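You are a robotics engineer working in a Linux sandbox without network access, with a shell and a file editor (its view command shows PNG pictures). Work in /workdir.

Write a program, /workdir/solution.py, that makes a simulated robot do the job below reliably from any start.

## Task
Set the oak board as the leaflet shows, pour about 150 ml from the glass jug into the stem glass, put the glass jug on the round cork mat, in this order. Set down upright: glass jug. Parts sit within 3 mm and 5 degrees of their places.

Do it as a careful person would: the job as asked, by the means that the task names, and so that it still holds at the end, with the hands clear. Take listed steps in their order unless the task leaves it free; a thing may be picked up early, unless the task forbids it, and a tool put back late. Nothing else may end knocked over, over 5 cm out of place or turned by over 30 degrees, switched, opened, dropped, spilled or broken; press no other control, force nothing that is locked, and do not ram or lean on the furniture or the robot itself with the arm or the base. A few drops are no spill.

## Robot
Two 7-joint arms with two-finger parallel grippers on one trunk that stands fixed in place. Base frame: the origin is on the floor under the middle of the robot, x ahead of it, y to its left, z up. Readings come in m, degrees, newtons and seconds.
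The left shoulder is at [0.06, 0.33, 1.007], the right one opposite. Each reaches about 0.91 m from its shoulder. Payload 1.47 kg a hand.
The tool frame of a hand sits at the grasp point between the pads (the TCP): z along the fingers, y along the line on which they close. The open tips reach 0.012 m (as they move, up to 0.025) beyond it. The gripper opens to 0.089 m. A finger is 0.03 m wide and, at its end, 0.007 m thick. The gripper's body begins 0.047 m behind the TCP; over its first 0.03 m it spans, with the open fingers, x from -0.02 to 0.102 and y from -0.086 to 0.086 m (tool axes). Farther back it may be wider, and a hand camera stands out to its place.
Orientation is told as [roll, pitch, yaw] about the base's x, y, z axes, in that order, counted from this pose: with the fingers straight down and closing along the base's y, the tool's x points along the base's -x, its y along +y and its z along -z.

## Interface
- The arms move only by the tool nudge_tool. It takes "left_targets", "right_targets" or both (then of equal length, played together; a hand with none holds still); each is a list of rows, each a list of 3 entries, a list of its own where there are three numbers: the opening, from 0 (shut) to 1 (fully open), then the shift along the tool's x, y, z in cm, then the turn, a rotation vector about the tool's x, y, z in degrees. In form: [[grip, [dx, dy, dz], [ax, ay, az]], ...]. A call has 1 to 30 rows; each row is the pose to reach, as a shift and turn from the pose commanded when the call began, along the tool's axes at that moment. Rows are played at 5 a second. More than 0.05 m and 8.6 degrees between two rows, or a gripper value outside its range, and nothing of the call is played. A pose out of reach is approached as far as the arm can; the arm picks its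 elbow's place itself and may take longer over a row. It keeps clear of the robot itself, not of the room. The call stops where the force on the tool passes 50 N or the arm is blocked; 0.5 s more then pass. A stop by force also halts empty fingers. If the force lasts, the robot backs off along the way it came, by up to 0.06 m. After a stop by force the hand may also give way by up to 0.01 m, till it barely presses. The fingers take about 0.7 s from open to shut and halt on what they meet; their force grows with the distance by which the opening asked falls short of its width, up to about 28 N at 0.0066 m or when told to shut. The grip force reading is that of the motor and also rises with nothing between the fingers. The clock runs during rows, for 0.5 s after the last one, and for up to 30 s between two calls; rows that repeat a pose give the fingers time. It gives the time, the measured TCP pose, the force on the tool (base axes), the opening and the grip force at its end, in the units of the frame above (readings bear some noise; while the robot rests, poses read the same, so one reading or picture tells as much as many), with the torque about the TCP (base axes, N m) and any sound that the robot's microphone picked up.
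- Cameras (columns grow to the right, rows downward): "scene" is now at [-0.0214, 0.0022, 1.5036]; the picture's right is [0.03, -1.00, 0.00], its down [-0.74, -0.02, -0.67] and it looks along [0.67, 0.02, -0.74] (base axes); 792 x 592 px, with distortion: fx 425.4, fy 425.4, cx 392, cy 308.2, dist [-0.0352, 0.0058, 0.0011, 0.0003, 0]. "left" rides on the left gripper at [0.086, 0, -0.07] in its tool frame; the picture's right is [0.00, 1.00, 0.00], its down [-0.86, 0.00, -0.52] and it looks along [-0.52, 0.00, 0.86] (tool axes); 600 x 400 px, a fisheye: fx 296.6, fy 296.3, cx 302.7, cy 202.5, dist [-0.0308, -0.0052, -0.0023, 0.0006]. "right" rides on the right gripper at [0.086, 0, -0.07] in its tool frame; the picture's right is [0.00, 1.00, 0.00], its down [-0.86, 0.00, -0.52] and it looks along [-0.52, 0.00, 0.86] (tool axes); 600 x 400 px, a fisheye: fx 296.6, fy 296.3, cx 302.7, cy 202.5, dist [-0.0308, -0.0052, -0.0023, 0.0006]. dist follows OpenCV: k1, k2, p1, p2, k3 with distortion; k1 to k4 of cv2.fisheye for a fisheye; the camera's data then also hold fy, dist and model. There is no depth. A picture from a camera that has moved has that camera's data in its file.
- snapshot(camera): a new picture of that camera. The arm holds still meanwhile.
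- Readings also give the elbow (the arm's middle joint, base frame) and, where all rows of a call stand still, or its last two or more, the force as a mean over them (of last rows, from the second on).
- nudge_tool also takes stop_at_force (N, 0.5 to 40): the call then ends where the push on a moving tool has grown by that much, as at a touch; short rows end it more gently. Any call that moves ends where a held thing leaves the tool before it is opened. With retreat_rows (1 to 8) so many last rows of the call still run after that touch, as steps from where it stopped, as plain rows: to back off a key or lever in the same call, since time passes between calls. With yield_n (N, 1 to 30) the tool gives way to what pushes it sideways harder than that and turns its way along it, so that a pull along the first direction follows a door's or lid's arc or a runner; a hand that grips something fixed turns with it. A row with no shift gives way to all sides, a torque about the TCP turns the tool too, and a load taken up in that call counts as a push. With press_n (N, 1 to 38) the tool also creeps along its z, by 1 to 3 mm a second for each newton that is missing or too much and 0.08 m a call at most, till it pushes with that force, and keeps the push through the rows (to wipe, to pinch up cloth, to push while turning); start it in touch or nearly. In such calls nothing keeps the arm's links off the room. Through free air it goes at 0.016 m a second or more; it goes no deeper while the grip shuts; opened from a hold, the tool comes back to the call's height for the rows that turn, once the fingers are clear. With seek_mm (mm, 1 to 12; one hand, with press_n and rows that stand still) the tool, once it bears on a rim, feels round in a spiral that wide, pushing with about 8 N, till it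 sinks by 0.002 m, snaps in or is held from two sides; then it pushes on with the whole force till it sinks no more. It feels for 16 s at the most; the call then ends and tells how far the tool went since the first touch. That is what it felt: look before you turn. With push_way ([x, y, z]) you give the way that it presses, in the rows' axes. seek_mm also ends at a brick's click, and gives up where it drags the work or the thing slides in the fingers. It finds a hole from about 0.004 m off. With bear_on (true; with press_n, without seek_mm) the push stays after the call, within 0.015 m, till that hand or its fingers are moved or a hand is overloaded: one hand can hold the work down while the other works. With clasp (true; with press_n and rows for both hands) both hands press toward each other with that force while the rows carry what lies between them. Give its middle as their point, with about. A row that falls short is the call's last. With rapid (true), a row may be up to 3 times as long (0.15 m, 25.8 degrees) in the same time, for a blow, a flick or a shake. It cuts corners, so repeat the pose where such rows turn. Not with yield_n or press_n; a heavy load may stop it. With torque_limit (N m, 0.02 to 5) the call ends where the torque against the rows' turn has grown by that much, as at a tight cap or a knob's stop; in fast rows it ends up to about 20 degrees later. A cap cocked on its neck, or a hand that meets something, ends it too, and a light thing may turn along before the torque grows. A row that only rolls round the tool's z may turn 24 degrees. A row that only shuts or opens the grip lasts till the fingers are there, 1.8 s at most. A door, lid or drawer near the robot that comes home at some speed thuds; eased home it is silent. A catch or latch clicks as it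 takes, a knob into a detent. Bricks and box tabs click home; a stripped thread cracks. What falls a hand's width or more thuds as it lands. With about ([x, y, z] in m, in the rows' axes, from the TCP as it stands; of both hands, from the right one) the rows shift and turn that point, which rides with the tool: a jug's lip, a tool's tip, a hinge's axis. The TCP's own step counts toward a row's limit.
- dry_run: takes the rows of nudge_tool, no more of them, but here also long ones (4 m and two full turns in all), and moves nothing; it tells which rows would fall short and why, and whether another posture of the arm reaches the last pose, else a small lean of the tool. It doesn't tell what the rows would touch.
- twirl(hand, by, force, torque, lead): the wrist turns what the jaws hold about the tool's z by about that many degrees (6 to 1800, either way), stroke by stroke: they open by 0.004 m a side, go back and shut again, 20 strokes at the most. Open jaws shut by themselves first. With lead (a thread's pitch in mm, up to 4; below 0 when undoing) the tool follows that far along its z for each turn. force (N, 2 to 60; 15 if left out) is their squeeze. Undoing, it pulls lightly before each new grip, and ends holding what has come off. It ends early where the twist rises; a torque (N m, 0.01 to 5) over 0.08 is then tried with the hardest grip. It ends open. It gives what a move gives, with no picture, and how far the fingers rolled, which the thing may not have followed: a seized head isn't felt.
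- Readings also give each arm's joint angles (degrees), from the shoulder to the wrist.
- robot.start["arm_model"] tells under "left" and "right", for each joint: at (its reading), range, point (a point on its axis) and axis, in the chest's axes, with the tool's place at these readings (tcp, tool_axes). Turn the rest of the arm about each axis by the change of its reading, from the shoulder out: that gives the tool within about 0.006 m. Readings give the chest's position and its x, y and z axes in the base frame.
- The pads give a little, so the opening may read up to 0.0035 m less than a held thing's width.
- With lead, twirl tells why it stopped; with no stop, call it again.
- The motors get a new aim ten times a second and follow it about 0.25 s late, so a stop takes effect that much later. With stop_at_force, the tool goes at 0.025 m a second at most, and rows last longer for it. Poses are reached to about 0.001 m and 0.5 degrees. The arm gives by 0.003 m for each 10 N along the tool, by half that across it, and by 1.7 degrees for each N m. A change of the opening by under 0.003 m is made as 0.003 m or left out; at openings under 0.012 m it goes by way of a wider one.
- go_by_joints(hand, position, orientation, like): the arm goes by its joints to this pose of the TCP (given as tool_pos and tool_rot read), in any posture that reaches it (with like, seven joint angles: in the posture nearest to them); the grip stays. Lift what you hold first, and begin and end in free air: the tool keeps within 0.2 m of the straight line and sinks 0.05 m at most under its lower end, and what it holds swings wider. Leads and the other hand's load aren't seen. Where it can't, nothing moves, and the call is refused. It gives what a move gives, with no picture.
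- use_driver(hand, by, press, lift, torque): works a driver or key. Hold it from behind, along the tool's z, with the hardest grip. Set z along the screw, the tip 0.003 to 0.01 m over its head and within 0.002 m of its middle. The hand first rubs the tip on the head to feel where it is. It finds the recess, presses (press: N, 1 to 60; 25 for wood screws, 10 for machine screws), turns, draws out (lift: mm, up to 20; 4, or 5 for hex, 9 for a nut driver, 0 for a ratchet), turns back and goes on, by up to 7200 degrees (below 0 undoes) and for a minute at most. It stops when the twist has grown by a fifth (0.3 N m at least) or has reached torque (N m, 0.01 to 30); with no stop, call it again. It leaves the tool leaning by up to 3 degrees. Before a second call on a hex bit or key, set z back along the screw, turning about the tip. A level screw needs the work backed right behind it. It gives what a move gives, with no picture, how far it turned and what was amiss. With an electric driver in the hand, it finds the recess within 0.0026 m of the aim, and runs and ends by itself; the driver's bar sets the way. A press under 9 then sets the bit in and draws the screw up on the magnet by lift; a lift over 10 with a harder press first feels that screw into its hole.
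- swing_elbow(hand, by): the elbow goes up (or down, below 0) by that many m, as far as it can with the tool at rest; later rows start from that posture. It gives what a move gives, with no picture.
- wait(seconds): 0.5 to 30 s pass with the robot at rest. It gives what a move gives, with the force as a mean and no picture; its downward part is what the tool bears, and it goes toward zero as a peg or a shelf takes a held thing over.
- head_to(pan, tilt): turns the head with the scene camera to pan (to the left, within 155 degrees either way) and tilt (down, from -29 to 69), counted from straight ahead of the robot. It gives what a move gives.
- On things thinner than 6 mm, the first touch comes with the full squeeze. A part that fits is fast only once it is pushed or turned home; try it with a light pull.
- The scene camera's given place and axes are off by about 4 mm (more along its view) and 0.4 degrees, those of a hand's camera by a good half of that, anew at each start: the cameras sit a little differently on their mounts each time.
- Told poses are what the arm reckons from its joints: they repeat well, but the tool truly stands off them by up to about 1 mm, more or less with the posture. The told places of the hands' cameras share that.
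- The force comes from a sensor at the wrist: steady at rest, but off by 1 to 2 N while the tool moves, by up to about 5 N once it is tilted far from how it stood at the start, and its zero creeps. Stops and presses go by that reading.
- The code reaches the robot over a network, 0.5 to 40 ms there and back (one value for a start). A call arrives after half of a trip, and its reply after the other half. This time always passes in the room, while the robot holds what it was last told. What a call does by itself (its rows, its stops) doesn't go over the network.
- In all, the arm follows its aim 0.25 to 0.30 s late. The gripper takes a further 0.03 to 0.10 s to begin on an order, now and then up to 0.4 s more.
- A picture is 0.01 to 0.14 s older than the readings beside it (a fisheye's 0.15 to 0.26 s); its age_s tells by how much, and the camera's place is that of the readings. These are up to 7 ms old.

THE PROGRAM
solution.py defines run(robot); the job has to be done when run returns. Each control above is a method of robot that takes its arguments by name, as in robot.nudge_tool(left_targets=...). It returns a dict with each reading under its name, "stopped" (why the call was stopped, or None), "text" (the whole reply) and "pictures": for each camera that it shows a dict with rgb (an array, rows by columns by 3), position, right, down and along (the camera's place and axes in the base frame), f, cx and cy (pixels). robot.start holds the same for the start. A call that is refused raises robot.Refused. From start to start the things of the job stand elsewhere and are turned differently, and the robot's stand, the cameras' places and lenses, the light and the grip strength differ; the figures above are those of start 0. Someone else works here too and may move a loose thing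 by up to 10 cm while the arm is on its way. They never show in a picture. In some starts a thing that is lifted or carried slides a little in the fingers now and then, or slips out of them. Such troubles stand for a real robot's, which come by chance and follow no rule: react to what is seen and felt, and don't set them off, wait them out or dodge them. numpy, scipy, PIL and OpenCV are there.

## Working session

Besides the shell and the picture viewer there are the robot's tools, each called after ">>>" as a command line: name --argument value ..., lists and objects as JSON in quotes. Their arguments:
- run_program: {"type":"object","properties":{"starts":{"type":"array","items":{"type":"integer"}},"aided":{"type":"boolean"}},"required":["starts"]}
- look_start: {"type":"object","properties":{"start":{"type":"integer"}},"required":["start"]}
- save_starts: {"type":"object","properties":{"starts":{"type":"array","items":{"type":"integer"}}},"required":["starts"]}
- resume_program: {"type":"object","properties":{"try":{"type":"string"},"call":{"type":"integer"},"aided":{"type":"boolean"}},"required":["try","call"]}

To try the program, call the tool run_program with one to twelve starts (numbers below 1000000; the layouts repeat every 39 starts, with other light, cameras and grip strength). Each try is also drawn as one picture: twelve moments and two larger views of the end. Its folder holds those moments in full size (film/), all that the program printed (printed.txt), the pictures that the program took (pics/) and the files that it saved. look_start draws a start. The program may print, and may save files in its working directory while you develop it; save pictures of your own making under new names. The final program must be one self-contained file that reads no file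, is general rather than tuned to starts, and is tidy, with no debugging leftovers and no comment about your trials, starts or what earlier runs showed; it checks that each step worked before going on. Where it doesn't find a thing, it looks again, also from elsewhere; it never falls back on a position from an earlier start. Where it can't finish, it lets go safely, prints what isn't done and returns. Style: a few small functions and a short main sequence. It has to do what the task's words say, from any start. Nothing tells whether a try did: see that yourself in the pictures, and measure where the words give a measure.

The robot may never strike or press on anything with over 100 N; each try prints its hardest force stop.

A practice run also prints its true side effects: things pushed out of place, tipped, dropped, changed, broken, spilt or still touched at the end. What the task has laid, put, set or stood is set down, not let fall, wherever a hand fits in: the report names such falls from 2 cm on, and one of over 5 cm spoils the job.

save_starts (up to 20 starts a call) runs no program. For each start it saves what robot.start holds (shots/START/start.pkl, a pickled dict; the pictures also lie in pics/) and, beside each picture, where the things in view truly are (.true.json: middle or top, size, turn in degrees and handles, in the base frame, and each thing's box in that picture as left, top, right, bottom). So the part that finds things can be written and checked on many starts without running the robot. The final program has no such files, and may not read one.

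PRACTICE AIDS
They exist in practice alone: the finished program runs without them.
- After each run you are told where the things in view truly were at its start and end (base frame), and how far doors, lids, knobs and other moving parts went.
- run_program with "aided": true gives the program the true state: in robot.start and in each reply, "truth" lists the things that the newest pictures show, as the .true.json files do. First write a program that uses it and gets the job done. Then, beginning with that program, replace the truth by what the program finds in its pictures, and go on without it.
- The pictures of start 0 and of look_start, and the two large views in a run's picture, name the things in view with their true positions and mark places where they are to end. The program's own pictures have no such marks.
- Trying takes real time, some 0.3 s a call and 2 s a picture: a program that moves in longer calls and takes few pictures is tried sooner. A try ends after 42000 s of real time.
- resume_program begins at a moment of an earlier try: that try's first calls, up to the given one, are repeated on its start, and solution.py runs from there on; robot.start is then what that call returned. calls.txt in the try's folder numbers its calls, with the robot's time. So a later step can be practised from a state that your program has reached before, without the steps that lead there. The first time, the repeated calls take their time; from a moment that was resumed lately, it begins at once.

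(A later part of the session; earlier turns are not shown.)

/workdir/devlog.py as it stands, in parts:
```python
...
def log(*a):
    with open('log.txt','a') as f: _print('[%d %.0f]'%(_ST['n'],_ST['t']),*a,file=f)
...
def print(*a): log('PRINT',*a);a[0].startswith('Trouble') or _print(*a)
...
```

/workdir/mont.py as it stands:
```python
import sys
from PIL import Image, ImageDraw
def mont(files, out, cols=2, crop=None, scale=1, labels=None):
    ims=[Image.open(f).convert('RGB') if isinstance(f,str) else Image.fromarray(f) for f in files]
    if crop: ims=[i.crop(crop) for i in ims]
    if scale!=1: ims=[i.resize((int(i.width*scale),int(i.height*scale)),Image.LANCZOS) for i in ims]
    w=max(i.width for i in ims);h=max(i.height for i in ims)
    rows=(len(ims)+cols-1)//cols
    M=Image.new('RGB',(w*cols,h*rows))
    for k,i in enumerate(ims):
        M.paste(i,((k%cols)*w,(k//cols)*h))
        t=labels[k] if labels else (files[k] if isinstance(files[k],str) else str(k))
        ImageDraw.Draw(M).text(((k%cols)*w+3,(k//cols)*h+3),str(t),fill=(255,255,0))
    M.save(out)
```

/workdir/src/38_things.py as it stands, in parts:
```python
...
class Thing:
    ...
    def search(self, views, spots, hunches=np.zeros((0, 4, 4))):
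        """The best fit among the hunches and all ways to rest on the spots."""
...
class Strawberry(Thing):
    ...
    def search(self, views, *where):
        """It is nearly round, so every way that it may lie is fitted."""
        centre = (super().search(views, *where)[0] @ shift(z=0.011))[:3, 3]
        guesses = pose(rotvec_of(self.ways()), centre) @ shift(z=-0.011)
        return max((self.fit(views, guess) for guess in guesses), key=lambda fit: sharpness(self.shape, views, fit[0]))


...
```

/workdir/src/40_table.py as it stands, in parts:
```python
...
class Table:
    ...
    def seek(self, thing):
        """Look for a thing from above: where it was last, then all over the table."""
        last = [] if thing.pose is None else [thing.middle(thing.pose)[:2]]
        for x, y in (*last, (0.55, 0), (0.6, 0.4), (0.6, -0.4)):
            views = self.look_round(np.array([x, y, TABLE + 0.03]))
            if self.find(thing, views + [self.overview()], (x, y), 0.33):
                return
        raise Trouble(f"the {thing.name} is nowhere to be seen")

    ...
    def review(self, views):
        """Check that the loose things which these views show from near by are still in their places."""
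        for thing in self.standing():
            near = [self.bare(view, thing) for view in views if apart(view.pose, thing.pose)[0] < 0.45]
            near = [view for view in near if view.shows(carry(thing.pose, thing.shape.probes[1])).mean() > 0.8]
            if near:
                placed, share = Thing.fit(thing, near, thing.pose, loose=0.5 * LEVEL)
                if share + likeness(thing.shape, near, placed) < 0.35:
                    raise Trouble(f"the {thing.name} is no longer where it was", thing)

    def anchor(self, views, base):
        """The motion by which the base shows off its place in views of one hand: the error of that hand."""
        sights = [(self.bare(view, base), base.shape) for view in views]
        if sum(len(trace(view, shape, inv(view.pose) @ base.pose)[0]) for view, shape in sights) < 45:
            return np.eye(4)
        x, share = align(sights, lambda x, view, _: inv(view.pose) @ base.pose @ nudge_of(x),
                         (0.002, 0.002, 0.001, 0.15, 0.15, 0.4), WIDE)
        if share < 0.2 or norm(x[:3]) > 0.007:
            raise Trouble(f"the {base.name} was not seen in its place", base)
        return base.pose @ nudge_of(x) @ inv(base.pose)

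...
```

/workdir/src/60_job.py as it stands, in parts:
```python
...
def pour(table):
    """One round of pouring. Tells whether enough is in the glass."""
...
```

```bash
cd /workdir && cat devlog.py only.py lib.py show.py sg.sh
```

```text
# ---- dev logging tail
import pickle as _pk, time as _tm, traceback as _tb
np.set_printoptions(precision=2,suppress=True,linewidth=200)
_LOG=dict(views=[],fits=[]);_ST=dict(n=0,t=0)
def log(*a):
    with open('log.txt','a') as f: _print('[%d %.0f]'%(_ST['n'],_ST['t']),*a,file=f)
class _Proxy:
    def __init__(s,r): s._r=r;s.start=r.start;s.Refused=r.Refused
    def __getattr__(s,n):
        f=getattr(s._r,n)
        def g(**k):
            _ST['n']+=1
            try: r=f(**k)
            except s.Refused as e: _ST['n']-=1;log('REFUSED',n,e);raise
            _ST['k']=_ST.get('k',-1)+(n=='snapshot')
            _ST['t']=r.get('time',_ST['t']);_ST['last']=r
            if 'truth' in r and n=='snapshot': _ST['truth']=r['truth'];_moved(r)
            if n!='snapshot':
                rest=[l for l in r['text'].split('\n') if l.split(':')[0] not in r]
                if r.get('stopped') or 'sound' in r['text'] or 'reach' in r['text']: log(' ',n,{a:b for a,b in k.items() if 'targets' not in a and n=='nudge_tool'},r.get('stopped'),'|',' '.join(rest)[:150],r.get('sound',''))
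            return r
        return g
_vi=View.__init__
def _vinit(s,p): _vi(s,p);s.n=_ST['n'];s.k=_ST.get('k',-1);s.truth=_ST.get('truth');_LOG['views'].append(None);s.slot=len(_LOG['views'])-1;_LIVE.add(s)
import weakref as _wr
_LIVE=_wr.WeakSet()
def _vdel(s):
    if s.slot is not None: _LOG['views'][s.slot]=(s.n,s.k,s.pose,np.packbits(s.free>.5),s.truth)
View.__del__=_vdel
View.__init__=_vinit
def keep(name,views,shape,P):
    _LOG['fits'].append((_ST['n'],name,P,[(v.n,v.pose,np.float32(trace(v,shape,inv(v.pose)@P)[1:3])) for v in views]))
def tilt(P): return np.degrees(np.arccos(np.clip(P[2,2],-1,1)))
_KEY={'glass':'stem glass','goji dish':'goji','board':'oak','left mat':'grey','right mat':'grey','red straw':'red paper','green straw':'green paper'}
def terr(t,P):
    x=[x for x in _ST.get('truth',[]) if _KEY.get(t.name,t.name.split()[0]) in x['name']];m=t.middle(P)
    if not x: return 'at %s tilt %.1f'%(np.round(m*1000,1),tilt(P))
    x=min(x,key=lambda x:norm(m-x.get('centre',x.get('top'))))
    return 'err %s tilt %.1f/%.0f'%(np.round(1000*(m-x.get('centre',x.get('top'))),1),tilt(P),x.get('tilt',0))
def _wrap(name):
    f=getattr(Table,name)
    def g(s,thing,views,*a):
        t0=_tm.process_time();ok=f(s,thing,views,*a)
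        if thing.pose is None: log(name,thing.name,'NOT FOUND');return ok
        keep(thing.name,views,thing.shape,thing.pose)
        log(name,thing.name,bool(ok),'score %.2f share %.2f'%(thing.score(views,thing.pose),Thing.fit(thing,views,thing.pose,(1.2,))[1]),terr(thing,thing.pose),'%.1fs'%(_tm.process_time()-t0));return ok
    setattr(Table,name,g)
_wrap('find');_wrap('follow')
_WAS={}
def _moved(r):
    for x in r['truth']:
        if 'grey' in x['name'] or 'top' in x: continue
        c=np.array(x.get('centre',x.get('top')));w=_WAS.get(x['name']);_WAS[x['name']]=c,_ST['n']
        if w and norm(c-w[0])>.003 and _ST.get('busy','?') not in x['name']: log('MOVED',x['name'],1000*(c-w[0]),'since',w[1],'tilt',x.get('tilt'))
_pp=plan_pick
def plan_pick(table,thing,*a):
    t0=_tm.process_time();p=_pp(table,thing,*a)
    if p.arm and a[0] is thing.pose: log('plan',thing.name,'cost %.2f'%p.cost,p.arm.side,p.width,'pitch %.0f'%np.degrees(np.arcsin(np.clip(-p.grasp[2,2],-1,1))),'camup %.1f'%p.grasp[2,0],'z %.3f'%p.grasp[2,3],np.round(np.degrees(p.posture)),'%.1fs'%(_tm.process_time()-t0))
    return p
def _after(cls,name,fn,pre=lambda *a,**k:None):
    f=getattr(cls,name)
    def g(*a,**k):
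        b=pre(*a,**k);r=f(*a,**k)
        try: fn(r,b,*a,**k)
        except Exception as e: log('LOGERR',name,repr(e))
        return r
    setattr(cls,name,g)
_al=align
def align(*a,**k):
    r=_al(*a,**k);_ST['share']=r[1];return r
def _d(T): return '%s %s'%(np.round(1000*T[:3,3],1),np.round(np.degrees(rotvec_of(T)),1))
_lr=Table.look_round
def _lr2(*a,**k): _ST['views']=v=_lr(*a,**k);return v
Table.look_round=_lr2
def _held(a):
    x=[x for x in _ST.get('truth',[]) if _KEY.get(a.held.name,a.held.name.split()[0]) in x['name']]
    return (1000*carry(inv(a.tool),np.array([x[0]['centre']]))[0],x[0]['tilt']) if x else (np.full(3,np.nan),np.nan)
def _ch(r,b,a,v):
    P=a.tool@a.hold;keep('hold '+a.held.name,[v],a.held.shape,P);c,t=_held(a)
    m=lambda H:np.round(1000*a.held.middle(H)-c,1)
    log('hold',_d(a.hold@inv(b)) if b is not a.hold else '','err',m(a.hold),'sh %.2f'%_ST['share'] if b is not a.hold else '','SLID' if norm(c-_ST['c0'])>1.5 else 'slid',np.round(c-_ST['c0'],1),'tilt %.1f/%.1f'%(tilt(P),t),'w %.1f F %.1f'%(1000*a.width,a.squeeze))
_after(Arm,'check_hold',_ch,lambda a,v:a.hold)
def _an(r,b,t,views,base): keep(base.name,views[-1:],base.shape,r@base.pose);log('anchor',len(views),_d(inv(base.pose)@r@base.pose),'%.2f'%_ST['share'])
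_after(Table,'anchor',_an)
def _dc(v):
    w=View.__new__(View);w.__dict__.update(v.__dict__);w.slot=None;return w
copy=_dc
_after(Arm,'wait',lambda r,b,a,*_:sys._getframe(2).f_code.co_name=='close_on' and log('squeeze asked %.1f got %.1f F %.1f'%(1000*a.opening,1000*a.width,a.squeeze)))
import sys
_pt=plan_twist
def plan_twist(t,s,a): r=_pt(t,s,a);log('TWIST %.1f'%a,'cost %.1f'%r[0].cost,r[0].arm.side);return r
_ps=persist
def persist(t,step):
    r=_ps(t,step);nm=getattr(step,'func',step).__name__+' '+' '.join(x.name for x in getattr(step,'args',())[1:2])
    log('STEP',nm,r)
    if not r: print('FAILED',nm);_ps(t,partial(clear_hands,t))
    return True
_eh=enter_hole
def enter_hole(a,foot):
    r=_eh(a,foot);log('ENTER',r);return r
def _se(r,b,f,t):
    if sys._getframe(2).f_code.co_name!='put': return
    apart(f.seat(t),t.pose)[0]<.03 and log('SEATS' if r else 'not seated',t.name,*([_d(inv(f.seat(t))@t.pose),terr(t,f.seat(t))] if apart(f.seat(t),t.pose)[0]<.03 else []))
    if r: _ST['busy']='?'
_after(Flat,'seats',_se)
def _co(r,b,a,t,w,g): _ST['busy']=_KEY.get(t.name,t.name.split()[0]);keep('ref '+t.name,[a.look()],t.shape,a.tool@a.hold);_ST['c0']=_held(a)[0];log('closed %.1f F %.1f'%(1000*a.width,a.squeeze))
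_after(Arm,'close_on',_co)
_after(Arm,'steer',lambda r,b,a,foot,*_,**k:log('steer off',np.round(1000*((a.tool@a.hold)[:3,3]-foot),1),_ST['last'].get(a.side+'_mean force')))
_after(Glass,'filling',lambda r,b,g,v:log('filling %.0f'%r,[x['tilt'] for x in _ST.get('truth',[]) if 'jug' in x['name']]))
_print=print
def print(*a): log('PRINT',*a);a[0].startswith('Trouble') or _print(*a)
_run=run
def run(robot):
    try: _run(_Proxy(robot))
    except Exception as e: log(_tb.format_exc());_print('CRASH',repr(e))
    finally:
        for v in list(_LIVE): _vdel(v)
        _pk.dump(_LOG,open('log.pkl','wb'))


# ---- dev: only some parts
_put0=put;_pour0=pour
def put(table,thing,base): return _put0(table,thing,base) if any(k in thing.name for k in ONLY) else True
_face0=face
def face(table,s): return _face0(table,s) if 'scoop' in ONLY else True
def pour(table): return _pour0(table) if 'jug' in ONLY else True
import glob,pickle,sys,os,time
for _f in sorted(glob.glob('/workdir/src/*.py')): exec(compile(open(_f).read(),_f,'exec'))
from mont import mont
np.set_printoptions(precision=3,suppress=True,linewidth=200)
def overlay(view,items,scale=2,crop=None,gamma=1):
    im=cv2.resize(np.clip(view.rgb,0,255),None,fx=scale,fy=scale,interpolation=cv2.INTER_CUBIC)
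    im=(255*(np.clip(im,0,255)/255.)**gamma).astype(np.uint8);allp=[]
    for shape,T in items:
        pts,px,n,c=trace(view,shape,inv(view.pose)@T)
        for p,m in zip((px+0.5)*scale-0.5,n):
            cv2.line(im,tuple((p*16).astype(int)),tuple(((p+m*2.5)*16).astype(int)),(0,255,255),1,cv2.LINE_AA,4)
        allp.append(px)
    if crop:
        c=np.concatenate(allp);c=((c.min(0)+c.max(0))/2*scale).astype(int) if len(c) else np.array([300,200])*scale
        im=np.pad(im,((crop,crop),(crop,crop),(0,0)));im=im[c[1]:c[1]+2*crop,c[0]:c[0]+2*crop]
    return im
def thaw(d):
    v=View.__new__(View);v.__dict__.update(d);v.rgb=np.float32(v.rgb);v.free=np.float32(v.free);v.soft=np.log(cv2.GaussianBlur(v.rgb,(0,0),1.2)+20);return v
def survey(s):
    D,T=pickle.load(open(sorted(glob.glob(f'/workdir/runs/*_start{s}/survey.pkl'))[-1],'rb'))
    return [thaw(d) for d in D],T
import json
class Run:
    def __init__(s,pat):
        s.dir=sorted(glob.glob(f'/workdir/runs/{pat}'))[-1];L=pickle.load(open(s.dir+'/log.pkl','rb'));s.fits=L['fits'];s.L=L
        s.V={v[0]:v for v in L['views'] if v and v[1]>=0}
        s.pics=[f for f in sorted(glob.glob(s.dir+'/pics/*.png'),key=lambda f:int(f.split('/')[-1].split('_')[0])) if '/000_' not in f[len(s.dir):]]
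    def view(s,n):
        _,k,P,free,truth=s.V[n];p=json.load(open(s.pics[k][:-3]+'json'));p['rgb']=cv2.imread(s.pics[k])[:,:,::-1];p.setdefault('model','')
        v=View(p);v.pose=P;v.free=np.float32(np.unpackbits(free)[:v.free.size].reshape(v.free.shape));v.truth=truth;v.n=n;return v
    def sets(s,name):
        return [(n,nm,P,[s.view(v[0]) for v in vs]) for n,nm,P,vs in s.fits if name in nm]
def plot(x,ys,lo=None,hi=None,size=(380,180)):
    im=np.full((size[1],size[0],3),255,np.uint8);ys=np.array(ys);lo=ys.min() if lo is None else lo;hi=ys.max() if hi is None else hi
    X=lambda v:(np.asarray(v)-np.min(x))/np.ptp(x)*(size[0]-1);Y=lambda v:(hi-np.asarray(v))/(hi-lo)*(size[1]-1)
    cv2.line(im,(int(X(0)),0),(int(X(0)),size[1]),(200,200,200));cv2.line(im,(0,int(Y(0))),(size[0],int(Y(0))),(200,200,200));cv2.rectangle(im,(0,0),(size[0]-1,size[1]-1),(0,0,0))
    for y,c in zip(ys,[(0,0,255),(255,0,0),(0,160,0),(200,0,200),(0,0,0)]): cv2.polylines(im,[np.int32(np.c_[X(x),Y(y)])],False,c,1,cv2.LINE_AA)
    cv2.putText(im,'%.2f..%.2f'%(lo,hi),(size[0]-100,12),0,.4,(0,0,0));return im
S8=(41,47,55,70,50,71,40,100)
def tr(v,key): return [x for x in v.truth if key in x['name']][0]
def table_of(R,upto='jug'):
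    """a Table (no robot) with the flats as the run found them, and the survey views"""
    t=Table.__new__(Table);A=Arm
    class N:
        def __init__(s,r,side): s.side=side;s.held=None;s.outward=1 if side=='left' else -1
    globals()['Arm']=N;Table.__init__(t,None);globals()['Arm']=A
    for th in t.flats+[t.leaflet]:
        f=[f for f in R.fits if f[1]==th.name]
        if f: th.pose=f[0][2]
    V=[R.view(n) for n in sorted(R.V)[:7]];t.board.pose=t.board.fit(V[1:],t.board.pose,WIDE)[0]
    return t,V
"""show.py RUN call[:name] ... : overlays of the logged fits"""
import sys,pickle,glob,cv2,numpy as np
from mont import mont
run=glob.glob(f'/workdir/runs/{sys.argv[1]}')[0];L=pickle.load(open(run+'/log.pkl','rb'))
PIC=dict(zip([int(l.split()[0]) for l in open(run+'/calls.txt') if 'snapshot' in l],sorted(glob.glob(run+'/pics/*.png'),key=lambda f:int(f.split('/')[-1].split('_')[0]))[3:]))
ims=[];lab=[];S=2;C=200;full=False
for a in sys.argv[2:]:
    if a=='full': full=True;S=1;continue
    if a[0]=='x': S=float(a[1:]);continue
    n,_,name=a.partition(':');V={}
    for k,nm,P,views in L['fits']:
        if k==int(n) and name in nm:
            for vn,_,tr in views: V.setdefault(vn,[]).append(tr)
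    if not V: V={int(n):[]}
    for vn,trs in V.items():
        f=PIC[vn];im=cv2.resize(cv2.imread(f)[:,:,::-1],None,fx=S,fy=S,interpolation=cv2.INTER_CUBIC)
        for px,nn in trs:
            for p,m in zip((px+.5)*S-.5,nn): cv2.line(im,tuple((p*16).astype(int)),tuple(((p+m*1.5)*16).astype(int)),(0,255,255),1,cv2.LINE_AA,4)
        if not full:
            c=trs[0][0] if trs and len(trs[0][0]) else np.array([[300,200]]);c=((c.min(0)+c.max(0))/2*S).astype(int)
            im=np.pad(im,((C,C),(C,C),(0,0)))[c[1]:c[1]+2*C,c[0]:c[0]+2*C]
        ims.append(np.ascontiguousarray(im));lab.append(f'{a} {vn}')
mont(ims,'/workdir/v/a.png',min(len(ims),3 if full else 4),labels=lab)
#!/bin/sh
# sg.sh RUN step-regex [grep -v extra] : the log of one step
awk -v p="$2" '{b=b"\n"$0} /STEP/{if($0~"STEP.*"p){print b;exit};b=""}' /workdir/runs/$1/log.txt | grep -v "as much as was asked;.* | \|^\$${3:+\\|$3}" | sed 's/  */ /g;s/\[ /[/g;s/ \]/]/g;s/^\[\([0-9]*\) [0-9]*\]/\1/;s/ [0-9.]*s$//;s/PRINT Trouble/T/;s/score //;s/share //;s/True/+/' | cut -c1-${W:-130}
```

```bash
cd /workdir && for r in 117 119 122 127 132 148; do echo "== $r"; grep "STEP\|Trouble" runs/033_start$r/log.txt | sed 's/^\[\([0-9]*\) [0-9]*\]/\1/;s/PRINT Trouble: the //;s/PRINT Trouble: //;s/is no longer where it was/gone/;s/was not seen in its place/notseen/;s/is nowhere to be seen/nowhere/' | awk '{k=$0;sub(/^[0-9]* /,"",k); if(k==p){n++}else{if(n>1)printf("x%d",n);printf("; %s",substr($0,1,60));n=1;p=k}} END{print ""}' | sed 's/.*STEP put strawberry True//' ; done
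```

```text
== 117
; 701 STEP face scoop False; 778 STEP put glass True; 903 red straw nowhere; 914 board notseen; 962 no way to take the red strawx3; 985 STEP put red straw False; 1050 board notseenx5; 1192 STEP put green straw False; 1211 jug gonex4; 1357 STEP pour  False; 1412 STEP put jug True; 1415 STEP clear_hands  True
== 119
; 441 glass gone; 464 scoop gonex2; 646 scoop does not show in close views; 658 no way to take the scoop; 658 STEP face scoop False; 716 board notseen; 740 STEP put glass True; 750 scoop gonex2; 907 red straw nowherex3; 1026 STEP put red straw False; 1118 board notseen; 1166 board nowhere; 1176 board notseen; 1224 board nowhere; 1234 board notseen; 1234 STEP put green straw False; 1253 jug gonex2; 1405 STEP pour  True; 1420 jug does not go downx2; 1438 left hand fell 113 mm and 8 degrees short (out of reach; 1439 left hand fell 112 mm and 8 degrees short (out of reachx3; 1441 STEP put jug False; 1456 jug does not go downx12; 1621 STEP clear_hands  False; 1636 jug does not go down
== 122
; 431 fingers did not find the scoopx2; 754 STEP face scoop False; 790 glass gonex2; 911 board notseenx2; 1014 STEP put glass False; 1356 no way to take the red straw; 1356 STEP put red straw False; 1421 STEP put green straw True; 1523 STEP pour  True; 1552 STEP put jug True; 1554 STEP clear_hands  True
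== 127
; 731 scoop gone; 731 STEP face scoop False; 856 STEP put glass True; 922 board notseen; 977 fingers did not find the red straw; 988 board notseenx3; 1036 STEP put red straw False; 1106 board notseenx5; 1223 STEP put green straw False; 1467 glass gone; 1647 glass nowhere; 1647 STEP pour  False; 1727 jug nowherex3; 2061 jug does not show in close viewsx2; 2356 jug nowhere; 2356 STEP put jug False; 2356 STEP clear_hands  True
== 132
; 726 STEP face scoop False; 777 left hand fell 5 mm and 0 degrees short (stopped in row x3; 807 left hand fell 5 mm and 1 degrees short (stopped in row ; 817 left hand fell 6 mm and 0 degrees short (stopped in row ; 817 STEP put glass False; 832 glass does not go downx6; 1131 right hand fell 21 mm and 0 degrees short (stopped in r; 1143 right hand fell 18 mm and 1 degrees short (stopped in r; 1230 red straw gone; 1230 STEP put red straw False; 1245 glass does not go downx6; 1338 jug gone; 1704 STEP put green straw False; 1719 glass does not go downx6; 1820 glass slipped out of the hand; 1876 glass nowherex2; 2045 glass does not show in close views; 2062 STEP pour  False; 2164 jug nowherex3; 2409 jug does not show in close views; 2467 jug nowherex2; 2605 STEP put jug False; 2605 STEP clear_hands  True
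== 148
; 699 scoop gone; 724 no way to take the scoop; 724 STEP face scoop False; 744 glass gonex3; 834 scoop gone; 863 glass gonex2; 893 STEP put glass False; 1001 scoop gone; 1170 red straw nowherex2; 1229 STEP put red straw False; 1239 scoop gonex3; 1351 STEP put green straw True; 1418 no free way for the right armx4; 1424 STEP pour  False; 1495 STEP put jug True; 1497 STEP clear_hands  True
```

```bash
cd /workdir && W=120 ./sg.sh 033_start148 "put glass" "steer\|squeeze" | head -40; echo; W=120 ./sg.sh 033_start117 "pour" "steer\|squeeze" | head -30
```

```text
724 PRINT FAILED face scoop
737 follow glass + 0.35 0.46 err [0.7 -0.4 0.1] tilt 0.3/0
737 find glass False 0.35 0.46 err [0.7 -0.4 0.1] tilt 0.3/0
737 plan glass cost 2.75 left 0.069 pitch 30 camup 0.9 z 0.118 [-47. 34. -5. 83. 48. 104. -133.]
744 follow glass False 0.10 0.24 err [0.6 -0.5 -0.1] tilt 0.0/0
744 T: the glass is no longer where it was
758 find glass + 0.44 0.41 err [0.6 -2.6 1.2] tilt 0.7/0
769 follow glass + 0.29 0.37 err [0.4 -0.2 0.2] tilt 0.2/0
769 find glass False 0.29 0.37 err [0.4 -0.2 0.2] tilt 0.2/0
769 plan glass cost 2.75 left 0.069 pitch 30 camup 0.9 z 0.118 [-47. 34. -5. 83. 48. 104. -133.]
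776 follow glass False 0.10 0.27 err [0.4 -0.2 0.2] tilt 0.0/0
776 T: the glass is no longer where it was
791 find glass + 0.41 0.37 err [-0.3 -1.5 0.1] tilt 0.2/0
802 follow glass + 0.36 0.43 err [0.4 -0.8 0.6] tilt 0.2/0
802 find glass + 0.36 0.42 err [0.4 -0.8 0.5] tilt 0.2/0
802 plan glass cost 2.74 left 0.069 pitch 30 camup 0.9 z 0.118 [-46. 43. -4. 69. 45. 113. -134.]
809 follow glass False 0.13 0.24 err [0.4 -0.9 0.5] tilt 0.0/0
809 T: the glass is no longer where it was
823 find glass + 0.41 0.46 err [0.2 -1.6 1.3] tilt 0.3/0
834 follow glass + 0.40 0.41 err [0.6 -0.1 0.2] tilt 0.3/0
834 find glass + 0.41 0.42 err [0.5 -0.2 -0.2] tilt 0.3/0
834 T: the scoop is no longer where it was
847 find scoop + 0.35 0.63 err [-234.7 34.8 -43.4] tilt 94.8/0
856 follow glass + 0.32 0.40 err [-0.4 -0.8 -0.9] tilt 0.3/0
856 find glass False 0.32 0.40 err [-0.4 -0.8 -0.9] tilt 0.3/0
856 plan glass cost 2.74 left 0.069 pitch 30 camup 0.9 z 0.118 [-46. 41. -4. 72. 46. 111. -134.]
863 follow glass False 0.09 0.21 err [-0.6 -0.7 -1.2] tilt 0.0/0
863 T: the glass is no longer where it was
877 find glass + 0.39 0.38 err [0. -1.1 -0.] tilt 0.2/0
887 follow glass + 0.34 0.43 err [0.4 -1.4 0.8] tilt 0.5/0
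887 find glass False 0.34 0.43 err [0.4 -1.4 0.8] tilt 0.5/0
887 plan glass cost 2.74 left 0.069 pitch 30 camup 0.9 z 0.118 [-46. 41. -4. 71. 46. 111. -134.]
893 follow glass False 0.08 0.24 err [0.5 -1.7 0.5] tilt 0.0/0
893 T: the glass is no longer where it was
893 STEP put glass False

1192 PRINT FAILED put green straw
1205 follow jug + 0.39 0.61 err [-19.4 1.9 2.] tilt 0.5/0
1205 find jug + 0.39 0.61 err [-19.4 1.9 1.8] tilt 0.4/0
1205 plan jug cost 2.93 left 0.074 pitch 60 camup 0.5 z 0.105 [-5. 30. 10. 83. -34. 49. 62.]
1211 follow jug False 0.26 0.00 err [-19.3 1.9 2.3] tilt 0.0/0
1211 T: the jug is no longer where it was
1225 find jug + 0.59 0.68 err [-19.5 3.3 2.6] tilt 0.3/0
1235 follow jug + 0.53 0.62 err [-19. 2.5 1.6] tilt 0.3/0
1235 find jug + 0.53 0.62 err [-19. 2.5 1.5] tilt 0.3/0
1235 plan jug cost 4.91 left 0.074 pitch 60 camup 0.5 z 0.105 [-9. 39. -8. 68. 36. 64. -78.]
1241 follow jug False 0.36 0.00 err [-19. 2.5 1.8] tilt 0.0/0
1241 T: the jug is no longer where it was
1255 find jug + 0.70 0.61 err [-18.9 2.5 0.5] tilt 0.9/0
1266 follow jug + 0.45 0.59 err [-19.2 2.7 1.] tilt 0.5/0
1266 find jug + 0.45 0.60 err [-19.2 2.6 1.] tilt 0.4/0
1266 plan jug cost 4.38 left 0.074 pitch 60 camup 0.5 z 0.105 [-9. 39. -8. 68. 36. 64. -78.]
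1272 follow jug False 0.33 0.00 err [-19.2 2.7 1.2] tilt 0.0/0
1272 T: the jug is no longer where it was
1286 find jug + 0.71 0.62 err [-18.9 2.5 1.2] tilt 0.6/0
1297 follow jug + 0.45 0.62 err [-18.8 3. 1.4] tilt 0.9/0
1297 find jug + 0.45 0.62 err [-18.7 3.1 1.3] tilt 1.0/0
1297 plan jug cost 2.97 left 0.074 pitch 60 camup 0.5 z 0.105 [-5. 30. 10. 83. -34. 49. 61.]
1303 follow jug False 0.26 0.00 err [-19. 2.9 1.1] tilt 0.0/0
1303 T: the jug is no longer where it was
1317 find jug + 0.66 0.62 err [-20.3 2.3 3.7] tilt 0.2/0
1328 follow jug + 0.44 0.67 err [-19.8 3. 1.6] tilt 0.4/0
1328 find jug + 0.44 0.67 err [-19.8 3. 1.5] tilt 0.5/0
1328 plan jug cost 1.26 left 0.072 pitch 25 camup 0.9 z 0.053 [-18. 35. 8. 122. -20. -42. 4.]
1335 follow jug + 0.45 0.70 err [-19.4 2.1 1.2] tilt 0.0/0
1339 closed 72.2 F 28.1
```

```bash
cd /workdir && W=140 ./sg.sh 033_start132 "put glass" "squeeze" | head -40; echo; W=140 ./sg.sh 033_start132 "put red" "squeeze" | head -22
```

```text
726 PRINT FAILED face scoop
731 hold [0.1 -0.1 0.4] [0.1 -0.1 -0.] err [-0.8 -0.2 -0.] sh 0.74 slid [0.9 -0.1 -0.4] tilt 94.2/94.0 w 11.9 F 27.8
734 hold [-0.1 -0. 0.4] [0. -0.2 -0.] err [-0.4 -0.2 0.6] sh 0.71 slid [0.4 -0.2 -0.6] tilt 94.6/95.0 w 11.9 F 28.1
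737 hold [0. -0. 0.2] [0. -0.1 -0.] err [0. -0.7 1.1] sh 0.71 slid [-0.1 0.3 -1.] tilt 94.5/95.0 w 11.9 F 28.1
739 steer off [-0.3 0.4 0.4] [0.94, 1.14, 2.35]
755 follow glass + 0.40 0.43 err [-0.7 -0.3 0.6] tilt 0.5/0
755 find glass + 0.40 0.44 err [-0.7 -0.3 0.6] tilt 0.5/0
755 plan glass cost 1.28 left 0.01 pitch 15 camup 1.0 z 0.045 [-48. 59. 10. 62. 32. 123. -144.]
762 follow glass + 0.35 0.55 err [-0.2 -0.6 -0.3] tilt 0.0/0
766 closed 10.4 F 28.0
773 hold err [13. 0.1 -4.6] SLID [-13.2 -0.8 5.3] tilt 0.0/8.0 w 9.9 F 28.3
773 anchor 1 [0.3 0.4 -0.] [-0. -0. 0.1] 0.38
776 hold err [12.9 -0.2 -5.7] SLID [-13.1 -0.5 6.4] tilt 0.1/8.0 w 9.9 F 27.7
776 anchor 2 [0. 0.1 0.4] [-0. -0. 0.1] 0.49
777 T: the left hand fell 5 mm and 0 degrees short (stopped in row 5 (left hand): the force on the tool changed by as much as was asked; the
783 hold err [12.8 -0.3 -5.1] SLID [-12.9 -0.4 5.8] tilt 0.0/8.0 w 9.9 F 28.2
783 anchor 1 [0.3 0.3 0.] [0. -0. 0.] 0.35
786 hold err [12.9 -0.2 -5.1] SLID [-13. -0.5 5.8] tilt 0.0/8.0 w 9.9 F 27.7
786 anchor 2 [0.1 -0.1 0.1] [-0. -0. 0.1] 0.50
787 T: the left hand fell 5 mm and 0 degrees short (stopped in row 5 (left hand): the force on the tool changed by as much as was asked; the
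793 hold err [13.4 -0.3 -5.8] SLID [-13.6 -0.4 6.4] tilt 0.0/11.0 w 9.9 F 28.3
793 anchor 1 [0.7 0. 0.1] [-0. -0. 0.] 0.38
796 hold err [13.3 -0.2 -6.2] SLID [-13.5 -0.5 6.8] tilt 0.1/11.0 w 9.9 F 28.0
796 anchor 2 [-0. 0.1 0.1] [-0. -0. 0.1] 0.48
797 T: the left hand fell 5 mm and 0 degrees short (stopped in row 5 (left hand): the force on the tool changed by as much as was asked; the
803 hold err [13.9 0.3 -6.1] SLID [-14. -1. 6.7] tilt 0.0/11.0 w 9.9 F 27.5
803 anchor 1 [0.6 -0.1 0.2] [-0. -0. -0.] 0.39
806 hold err [13.7 0.2 -5.8] SLID [-13.9 -0.9 6.4] tilt 0.1/11.0 w 9.9 F 27.7
806 anchor 2 [0.3 -0.1 0.1] [-0. -0. 0.1] 0.49
807 T: the left hand fell 5 mm and 1 degrees short (stopped in row 5 (left hand): the force on the tool changed by as much as was asked; the
813 hold err [14.3 0.4 -10.1] SLID [-14.4 -1.1 10.7] tilt 0.3/15.0 w 9.9 F 28.1
813 anchor 1 [0.3 0.2 -0.] [0. -0. 0.] 0.38
816 hold err [14.3 -0.3 -10.2] SLID [-14.5 -0.4 10.8] tilt 0.4/14.0 w 9.9 F 27.8
816 anchor 2 [-0. 0.1 0.1] [-0. 0. 0.1] 0.49
817 T: the left hand fell 6 mm and 0 degrees short (stopped in row 5 (left hand): the force on the tool changed by as much as was asked; the
817 STEP put glass False

817 PRINT FAILED put glass
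822 hold err [14.1 -0.3 -9.6] SLID [-14.3 -0.4 10.3] tilt 0.4/15.0 w 9.9 F 27.6
825 hold err [13.2 -0.1 -10.1] SLID [-13.4 -0.6 10.8] tilt 0.1/15.0 w 9.9 F 27.7
828 hold err [13.6 -0. -9.4] SLID [-13.8 -0.7 10.] tilt 0.1/15.0 w 9.9 F 27.6
830 steer off [-0.2 -0.4 22.9] [-1.25, -0.85, 1.42]
832 steer off [-0.2 -0.4 22.9] [-1.49, -0.88, 1.63]
832 T: the glass does not go down
838 hold err [13.8 -0.6 -9.8] SLID [-14. -0.1 10.4] tilt 0.1/15.0 w 9.9 F 28.2
841 hold err [14.4 -0.2 -9.7] SLID [-14.6 -0.4 10.3] tilt 0.3/15.0 w 9.9 F 27.9
844 hold err [13.8 0.1 -9.5] SLID [-14. -0.7 10.1] tilt 0.1/15.0 w 9.9 F 27.7
846 steer off [-0.2 -0.2 23.] [-1.51, -0.95, 1.56]
848 steer off [-0.2 -0.1 23.] [-1.26, -1.15, 1.85]
848 T: the glass does not go down
854 hold err [13.7 -0.2 -9.5] SLID [-13.9 -0.4 10.2] tilt 0.1/15.0 w 9.9 F 28.0
857 hold err [13.8 -0.3 -10.4] SLID [-14. -0.4 11.] tilt 0.3/15.0 w 9.9 F 28.0
860 hold err [13.8 -0.3 -9.4] SLID [-14. -0.4 10.1] tilt 0.2/15.0 w 9.9 F 27.8
862 steer off [0.1 -0.5 23.1] [-1.86, -1.27, 1.65]
864 steer off [0.1 -0.5 23.1] [-1.53, -1.03, 1.9]
864 T: the glass does not go down
870 hold err [13.6 -0.5 -10.2] SLID [-13.8 -0.2 10.9] tilt 0.1/15.0 w 9.9 F 27.5
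873 hold err [14.2 -0.6 -9.8] SLID [-14.4 -0.1 10.4] tilt 0.4/15.0 w 9.9 F 27.7
876 hold err [13.8 -0.5 -9.4] SLID [-14. -0.2 10.1] tilt 0.1/15.0 w 9.9 F 28.2
```

```bash
cd /workdir && cat > sl.py <<'E'
import glob,re,sys
for d in sorted(glob.glob('runs/0[23][0-9]_start*/log.txt')):
    cur=None;rows=[]
    def flush():
        if cur and rows and re.search(sys.argv[1],cur[0]) and (len(sys.argv)<3 or any('SLID' in r[3] for r in rows)):
            k=sorted(set([0,len(rows)//2,len(rows)-1]))
            print(d[5:-8].replace('start',''),cur[0],'|',' ; '.join('%ds %s %s'%rows[i][:3] for i in k))
    for l in open(d):
        m=re.match(r'\[(\d+) (\d+)\] (.*)',l)
        if not m: continue
        t=int(m[2]);s=m[3]
        if s.startswith('plan '):
            flush();rows=[];x=re.match(r'plan (.*) cost \S+ (\w)\w+ (\S+) pitch (\S+) camup (\S+) z (\S+)',s);cur=[' '.join(x.groups()) if x else s[:30],t]
        if s.startswith('closed') and cur: cur[1]=t
        x=re.search(r'(slid|SLID) \[(.*?)\].*tilt \S+/(\S+)',s)
        if x and cur and len(rows)<8: rows.append((t-cur[1],','.join('%.0f'%float(v) for v in x[2].split()),'t'+x[3][:-2],x[1]))
    flush()
E
python3 sl.py "glass|jug"; echo; python3 sl.py "jar|dish|berry" only; grep -h MOVED runs/033*/log.txt | sed 's/  */ /g' | cut -c1-70 | head -30
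```

```text
023_10 glass l 0.069 30 -0.9 0.118 | 13s -0,-0,-0 t0 ; 63s 0,-0,0 t0 ; 66s 0,-0,0 t0
023_10 jug l 0.072 5 1.0 0.069 | 167s -3,-0,-1 t1 ; 221s -2,-0,-1 t1 ; 224s -2,-0,-1 t1
023_15 glass l 0.01 15 1.0 0.045 | 14s -5,-0,3 t1 ; 68s -8,0,3 t1 ; 97s -7,-0,4 t1
023_21 glass l 0.069 30 0.9 0.118 | 15s -1,1,-1 t0 ; 18s -1,0,-1 t0
023_21 jug l 0.074 90 -0.0 0.105 | 20s 0,0,2 t0 ; 23s 2,0,2 t1
023_21 jug l 0.072 15 1.0 0.070 | 165s -0,0,0 t1 ; 221s -1,0,-1 t1 ; 271s -1,-0,-0 t1
023_5 glass l 0.01 15 1.0 0.045 | 20s -3,0,1 t2 ; 49s -3,0,1 t2 ; 52s -3,0,2 t2
023_5 jug l 0.072 15 1.0 0.070 | 167s -11,-1,3 t2 ; 222s -11,-1,3 t2 ; 280s -14,1,6 t2
033_117 glass l 0.069 30 0.9 0.118 | 11s -0,0,0 t0 ; 19s -1,0,0 t0 ; 26s 0,-0,-0 t0
033_117 jug l 0.072 25 0.9 0.053 | 14s 1,0,-0 t0 ; 18s 0,-0,-0 t0 ; 21s -0,-0,-0 t0
033_117 jug l 0.072 25 0.9 0.053 | 21s 0,-0,-0 t0 ; 25s 0,0,-0 t0 ; 28s -0,0,0 t0
033_119 glass l 0.069 30 0.9 0.118 | 10s 0,-0,0 t0 ; 18s -0,0,0 t0 ; 24s -0,0,0 t0
033_119 jug l 0.074 75 0.3 0.095 | 21s -0,-0,0 t0 ; 25s -0,-0,-0 t0 ; 29s -0,-0,0 t0
033_119 jug l 0.072 15 1.0 0.070 | 97s -12,-0,1 t9 ; 127s -12,0,1 t9 ; 163s -12,-0,0 t9
033_122 glass l 0.01 15 1.0 0.045 | 18s -2,-1,-0 t1 ; 34s -1,-1,0 t1 ; 47s -2,-1,0 t1
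033_122 glass l 0.01 15 1.0 0.045 | 10s 0,-0,-0 t0 ; 26s -0,0,-0 t0 ; 38s 0,-0,-0 t1
033_122 jug l 0.072 15 1.0 0.070 | 157s -0,0,-0 t0 ; 161s 0,1,0 t0 ; 164s -0,0,-0 t0
033_127 glass l 0.01 15 1.0 0.045 | 18s -0,0,-1 t0 ; 33s 0,1,0 t0 ; 46s -1,1,0 t0
033_127 glass l 0.01 15 1.0 0.045 | 9s 0,-1,0 t0 ; 17s 0,-0,0 t0 ; 24s 0,-0,1 t0
033_127 jug l 0.072 5 1.0 0.069 | 622s 0,-0,1 t1 ; 626s -0,-0,1 t1 ; 629s 0,-0,2 t1
033_132 glass l 0.01 15 1.0 0.045 | 12s -13,-1,5 t8 ; 40s -14,-0,6 t11 ; 58s -14,-1,6 t11
033_132 jug l 0.072 15 1.0 0.070 | 270s 2,-1,3 t6 ; 299s 31,-19,-1 t10 ; 307s 31,-20,-1 t8
033_148 jug l 0.074 75 0.3 0.105 | 20s -1,-0,-0 t0 ; 24s -1,-1,-1 t0 ; 27s -0,-0,-1 t0
033_148 jug l 0.072 15 1.0 0.070 | 48s -0,-0,0 t0 ; 52s 1,-0,1 t0 ; 56s 1,0,0 t0
033_148 jug l 0.072 25 -0.9 0.071 | 18s -0,-1,0 t0 ; 23s -0,-1,-0 t0 ; 26s 0,-1,-0 t0

024_1 sesame jar r 0.04 60 0.5 0.065 | 15s 1,0,-0 t0 ; 18s 1,0,-1 t0 ; 25s 1,1,-0 t0
024_10 sesame jar r 0.04 60 0.5 0.065 | 14s -1,1,4 t1 ; 17s -1,1,4 t1 ; 24s -0,2,4 t1
024_10 hemp jar r 0.04 15 1.0 0.066 | 17s -6,1,-0 t0 ; 32s -6,1,-0 t1 ; 41s -6,1,-0 t1
024_10 hemp jar r 0.04 15 1.0 0.066 | 16s 1,1,0 t0 ; 20s 0,1,-1 t0 ; 26s 0,1,-0 t0
024_10 chia jar r 0.04 60 0.5 0.077 | 12s 0,1,-1 t0 ; 15s -0,1,0 t0 ; 22s -0,1,-0 t0
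024_10 goji dish r 0.054 75 0.3 0.044 | 14s -1,2,1 t1 ; 17s 0,2,1 t1 ; 24s -0,2,1 t1
024_16 hemp jar r 0.04 60 -0.5 0.077 | 14s -1,-1,1 t0 ; 18s -1,-1,0 t0 ; 24s -0,-1,1 t0
024_16 chia jar r 0.04 60 -0.5 0.065 | 14s -1,-0,-1 t0 ; 31s -1,-0,-1 t0 ; 40s -1,-0,-1 t0
024_16 chia jar r 0.04 75 -0.3 0.078 | 14s -1,-1,1 t0 ; 17s -1,-0,-0 t0 ; 24s -1,0,0 t0
024_2 strawberry l 0.029 45 0.7 0.030 | 15s 4,1,1 t0 ; 18s 3,1,1 t0
024_22 hemp jar r 0.04 60 0.5 0.077 | 13s -1,-0,2 t0 ; 16s -0,0,2 t0 ; 22s -1,0,1 t0
024_22 chia jar r 0.04 75 -0.3 0.066 | 13s 2,-1,1 t0 ; 16s 2,-0,1 t0 ; 22s 1,-1,1 t0
024_22 goji dish r 0.054 75 0.3 0.044 | 13s -1,1,-0 t1 ; 16s -2,0,0 t1 ; 23s -1,0,0 t1
024_31 strawberry r 0.029 -30 0.9 0.005 | 15s 1,-0,1 t39 ; 18s 1,-1,1 t39
024_32 hemp jar r 0.04 75 -0.3 0.078 | 14s 1,-1,-1 t0 ; 23s 1,-1,-1 t0 ; 31s 1,-0,-1 t0
024_32 chia jar r 0.04 75 -0.3 0.078 | 14s -1,1,0 t1 ; 17s -1,1,-1 t1 ; 24s -1,1,0 t1
024_5 chia jar r 0.04 75 -0.3 0.078 | 13s 1,-0,2 t0 ; 24s 1,0,2 t0 ; 40s 2,-0,2 t0
024_8 sesame jar r 0.04 -30 0.9 0.054 | 15s -1,-1,1 t89 ; 18s -1,-1,0 t89
024_8 sesame jar r 0.04 60 -0.5 0.077 | 18s -1,-1,1 t2 ; 29s -1,-1,1 t2 ; 43s -2,-1,1 t2
033_117 sesame jar r 0.04 45 0.7 0.074 | 14s -2,-2,-0 t0 ; 21s -2,-1,-1 t0 ; 28s -2,-1,-1 t0
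033_117 hemp jar r 0.04 60 -0.5 0.077 | 12s 1,1,-1 t0 ; 19s 1,1,-0 t1 ; 26s 0,1,-0 t1
033_117 chia jar r 0.04 60 0.5 0.077 | 10s 1,0,-1 t0 ; 27s 1,1,-0 t0 ; 40s 1,0,-0 t0
033_119 sesame jar r 0.04 60 0.5 0.077 | 11s -1,-0,4 t0 ; 20s -2,-0,5 t0 ; 27s -2,-1,4 t0
033_119 chia jar r 0.04 45 0.7 0.062 | 11s 1,-1,0 t1 ; 19s 1,-1,0 t1 ; 26s 1,-0,-0 t1
033_119 goji dish r 0.054 60 0.5 0.050 | 12s -2,-2,2 t1 ; 26s -2,-1,2 t1 ; 35s -2,-1,2 t1
033_122 sesame jar r 0.04 75 0.3 0.066 | 12s -0,-0,4 t0 ; 20s -1,-0,3 t0 ; 26s -1,-0,4 t0
033_122 hemp jar r 0.04 60 -0.5 0.065 | 14s 2,0,-1 t0 ; 27s 2,-0,-0 t1 ; 35s 2,0,-1 t1
033_122 chia jar r 0.04 75 -0.3 0.066 | 10s 2,-1,2 t0 ; 17s 1,-1,2 t0 ; 24s 2,-1,2 t0
033_122 goji dish r 0.054 75 0.3 0.044 | 12s -2,1,-0 t8 ; 28s -2,1,-1 t8 ; 41s -2,1,-1 t8
033_122 strawberry r 0.029 30 0.9 0.027 | 15s 1,1,0 t2 ; 19s 1,1,0 t2 ; 23s 1,1,0 t2
033_127 sesame jar r 0.04 60 0.5 0.065 | 12s -0,1,-0 t0 ; 20s -0,1,0 t0 ; 27s -1,1,0 t0
033_132 goji dish r 0.054 75 0.3 0.051 | 11s -2,1,8 t0 ; 19s -2,1,10 t0 ; 26s -2,0,9 t0
033_148 hemp jar r 0.04 60 0.5 0.077 | 11s -0,0,2 t0 ; 19s -1,-0,2 t0 ; 26s -0,-0,2 t0
033_148 chia jar r 0.04 75 0.3 0.066 | 11s 1,-0,-0 t0 ; 19s -1,-0,2 t0 ; 26s 0,-1,2 t0
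[172 276] MOVED covered dish of goji berries [ 43. -54. 0.] since 168 
[1139 1654] MOVED stem glass [ 0. 0. 134.] since 1130 tilt 15
[1235 1777] MOVED stem glass [ -1. 0. -46.] since 1230 tilt 15
[1238 1781] MOVED stem glass [ 1. 0. -50.] since 1235 tilt 15
[1241 1784] MOVED stem glass [ -1. 0. -38.] since 1238 tilt 14
[1253 1801] MOVED stem glass [ 1. 0. 88.] since 1241 tilt 15
[1256 1805] MOVED stem glass [ 0. 0. -50.] since 1253 tilt 15
[1259 1809] MOVED stem glass [ 0. 0. -38.] since 1256 tilt 15
[1269 1821] MOVED stem glass [-1. 0. 88.] since 1259 tilt 15
[1272 1825] MOVED stem glass [ 1. 0. -51.] since 1269 tilt 15
[1275 1829] MOVED stem glass [ 0. 0. -37.] since 1272 tilt 15
[1285 1841] MOVED stem glass [ 0. 0. 88.] since 1275 tilt 15
[1288 1845] MOVED stem glass [ -1. 0. -50.] since 1285 tilt 15
[1291 1848] MOVED stem glass [ 1. 0. -38.] since 1288 tilt 15
[1301 1860] MOVED stem glass [ 0. 0. 88.] since 1291 tilt 15
[1304 1864] MOVED stem glass [ 0. 0. -51.] since 1301 tilt 15
[1307 1868] MOVED stem glass [ 0. 0. -37.] since 1304 tilt 15
[1317 1880] MOVED stem glass [ 0. 0. 88.] since 1307 tilt 15
[1320 1884] MOVED stem glass [ 0. 0. -50.] since 1317 tilt 15
[1323 1888] MOVED stem glass [ 0. -1. -38.] since 1320 tilt 15
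[1342 1913] MOVED stem glass [ 0. -1. 135.] since 1338 tilt 14
[1709 2444] MOVED stem glass [ 0. 0. -46.] since 1702 tilt 15
[1712 2448] MOVED stem glass [ 0. 2. -51.] since 1709 tilt 15
[1715 2452] MOVED stem glass [ -1. -2. -37.] since 1712 tilt 15
[1725 2464] MOVED stem glass [ 1. 1. 87.] since 1715 tilt 15
[1728 2468] MOVED stem glass [ 0. 0. -49.] since 1725 tilt 15
[1731 2472] MOVED stem glass [ 0. 0. -38.] since 1728 tilt 15
[1741 2484] MOVED stem glass [-1. 0. 88.] since 1731 tilt 15
[1744 2488] MOVED stem glass [ 1. -1. -51.] since 1741 tilt 15
[1747 2492] MOVED stem glass [ 0. 1. -37.] since 1744 tilt 15
```

```bash
cd /workdir
python3 show.py 033_start148 x1.3 744 769:glass && cp v/a.png v/b.png
```

```text
(no output)
```

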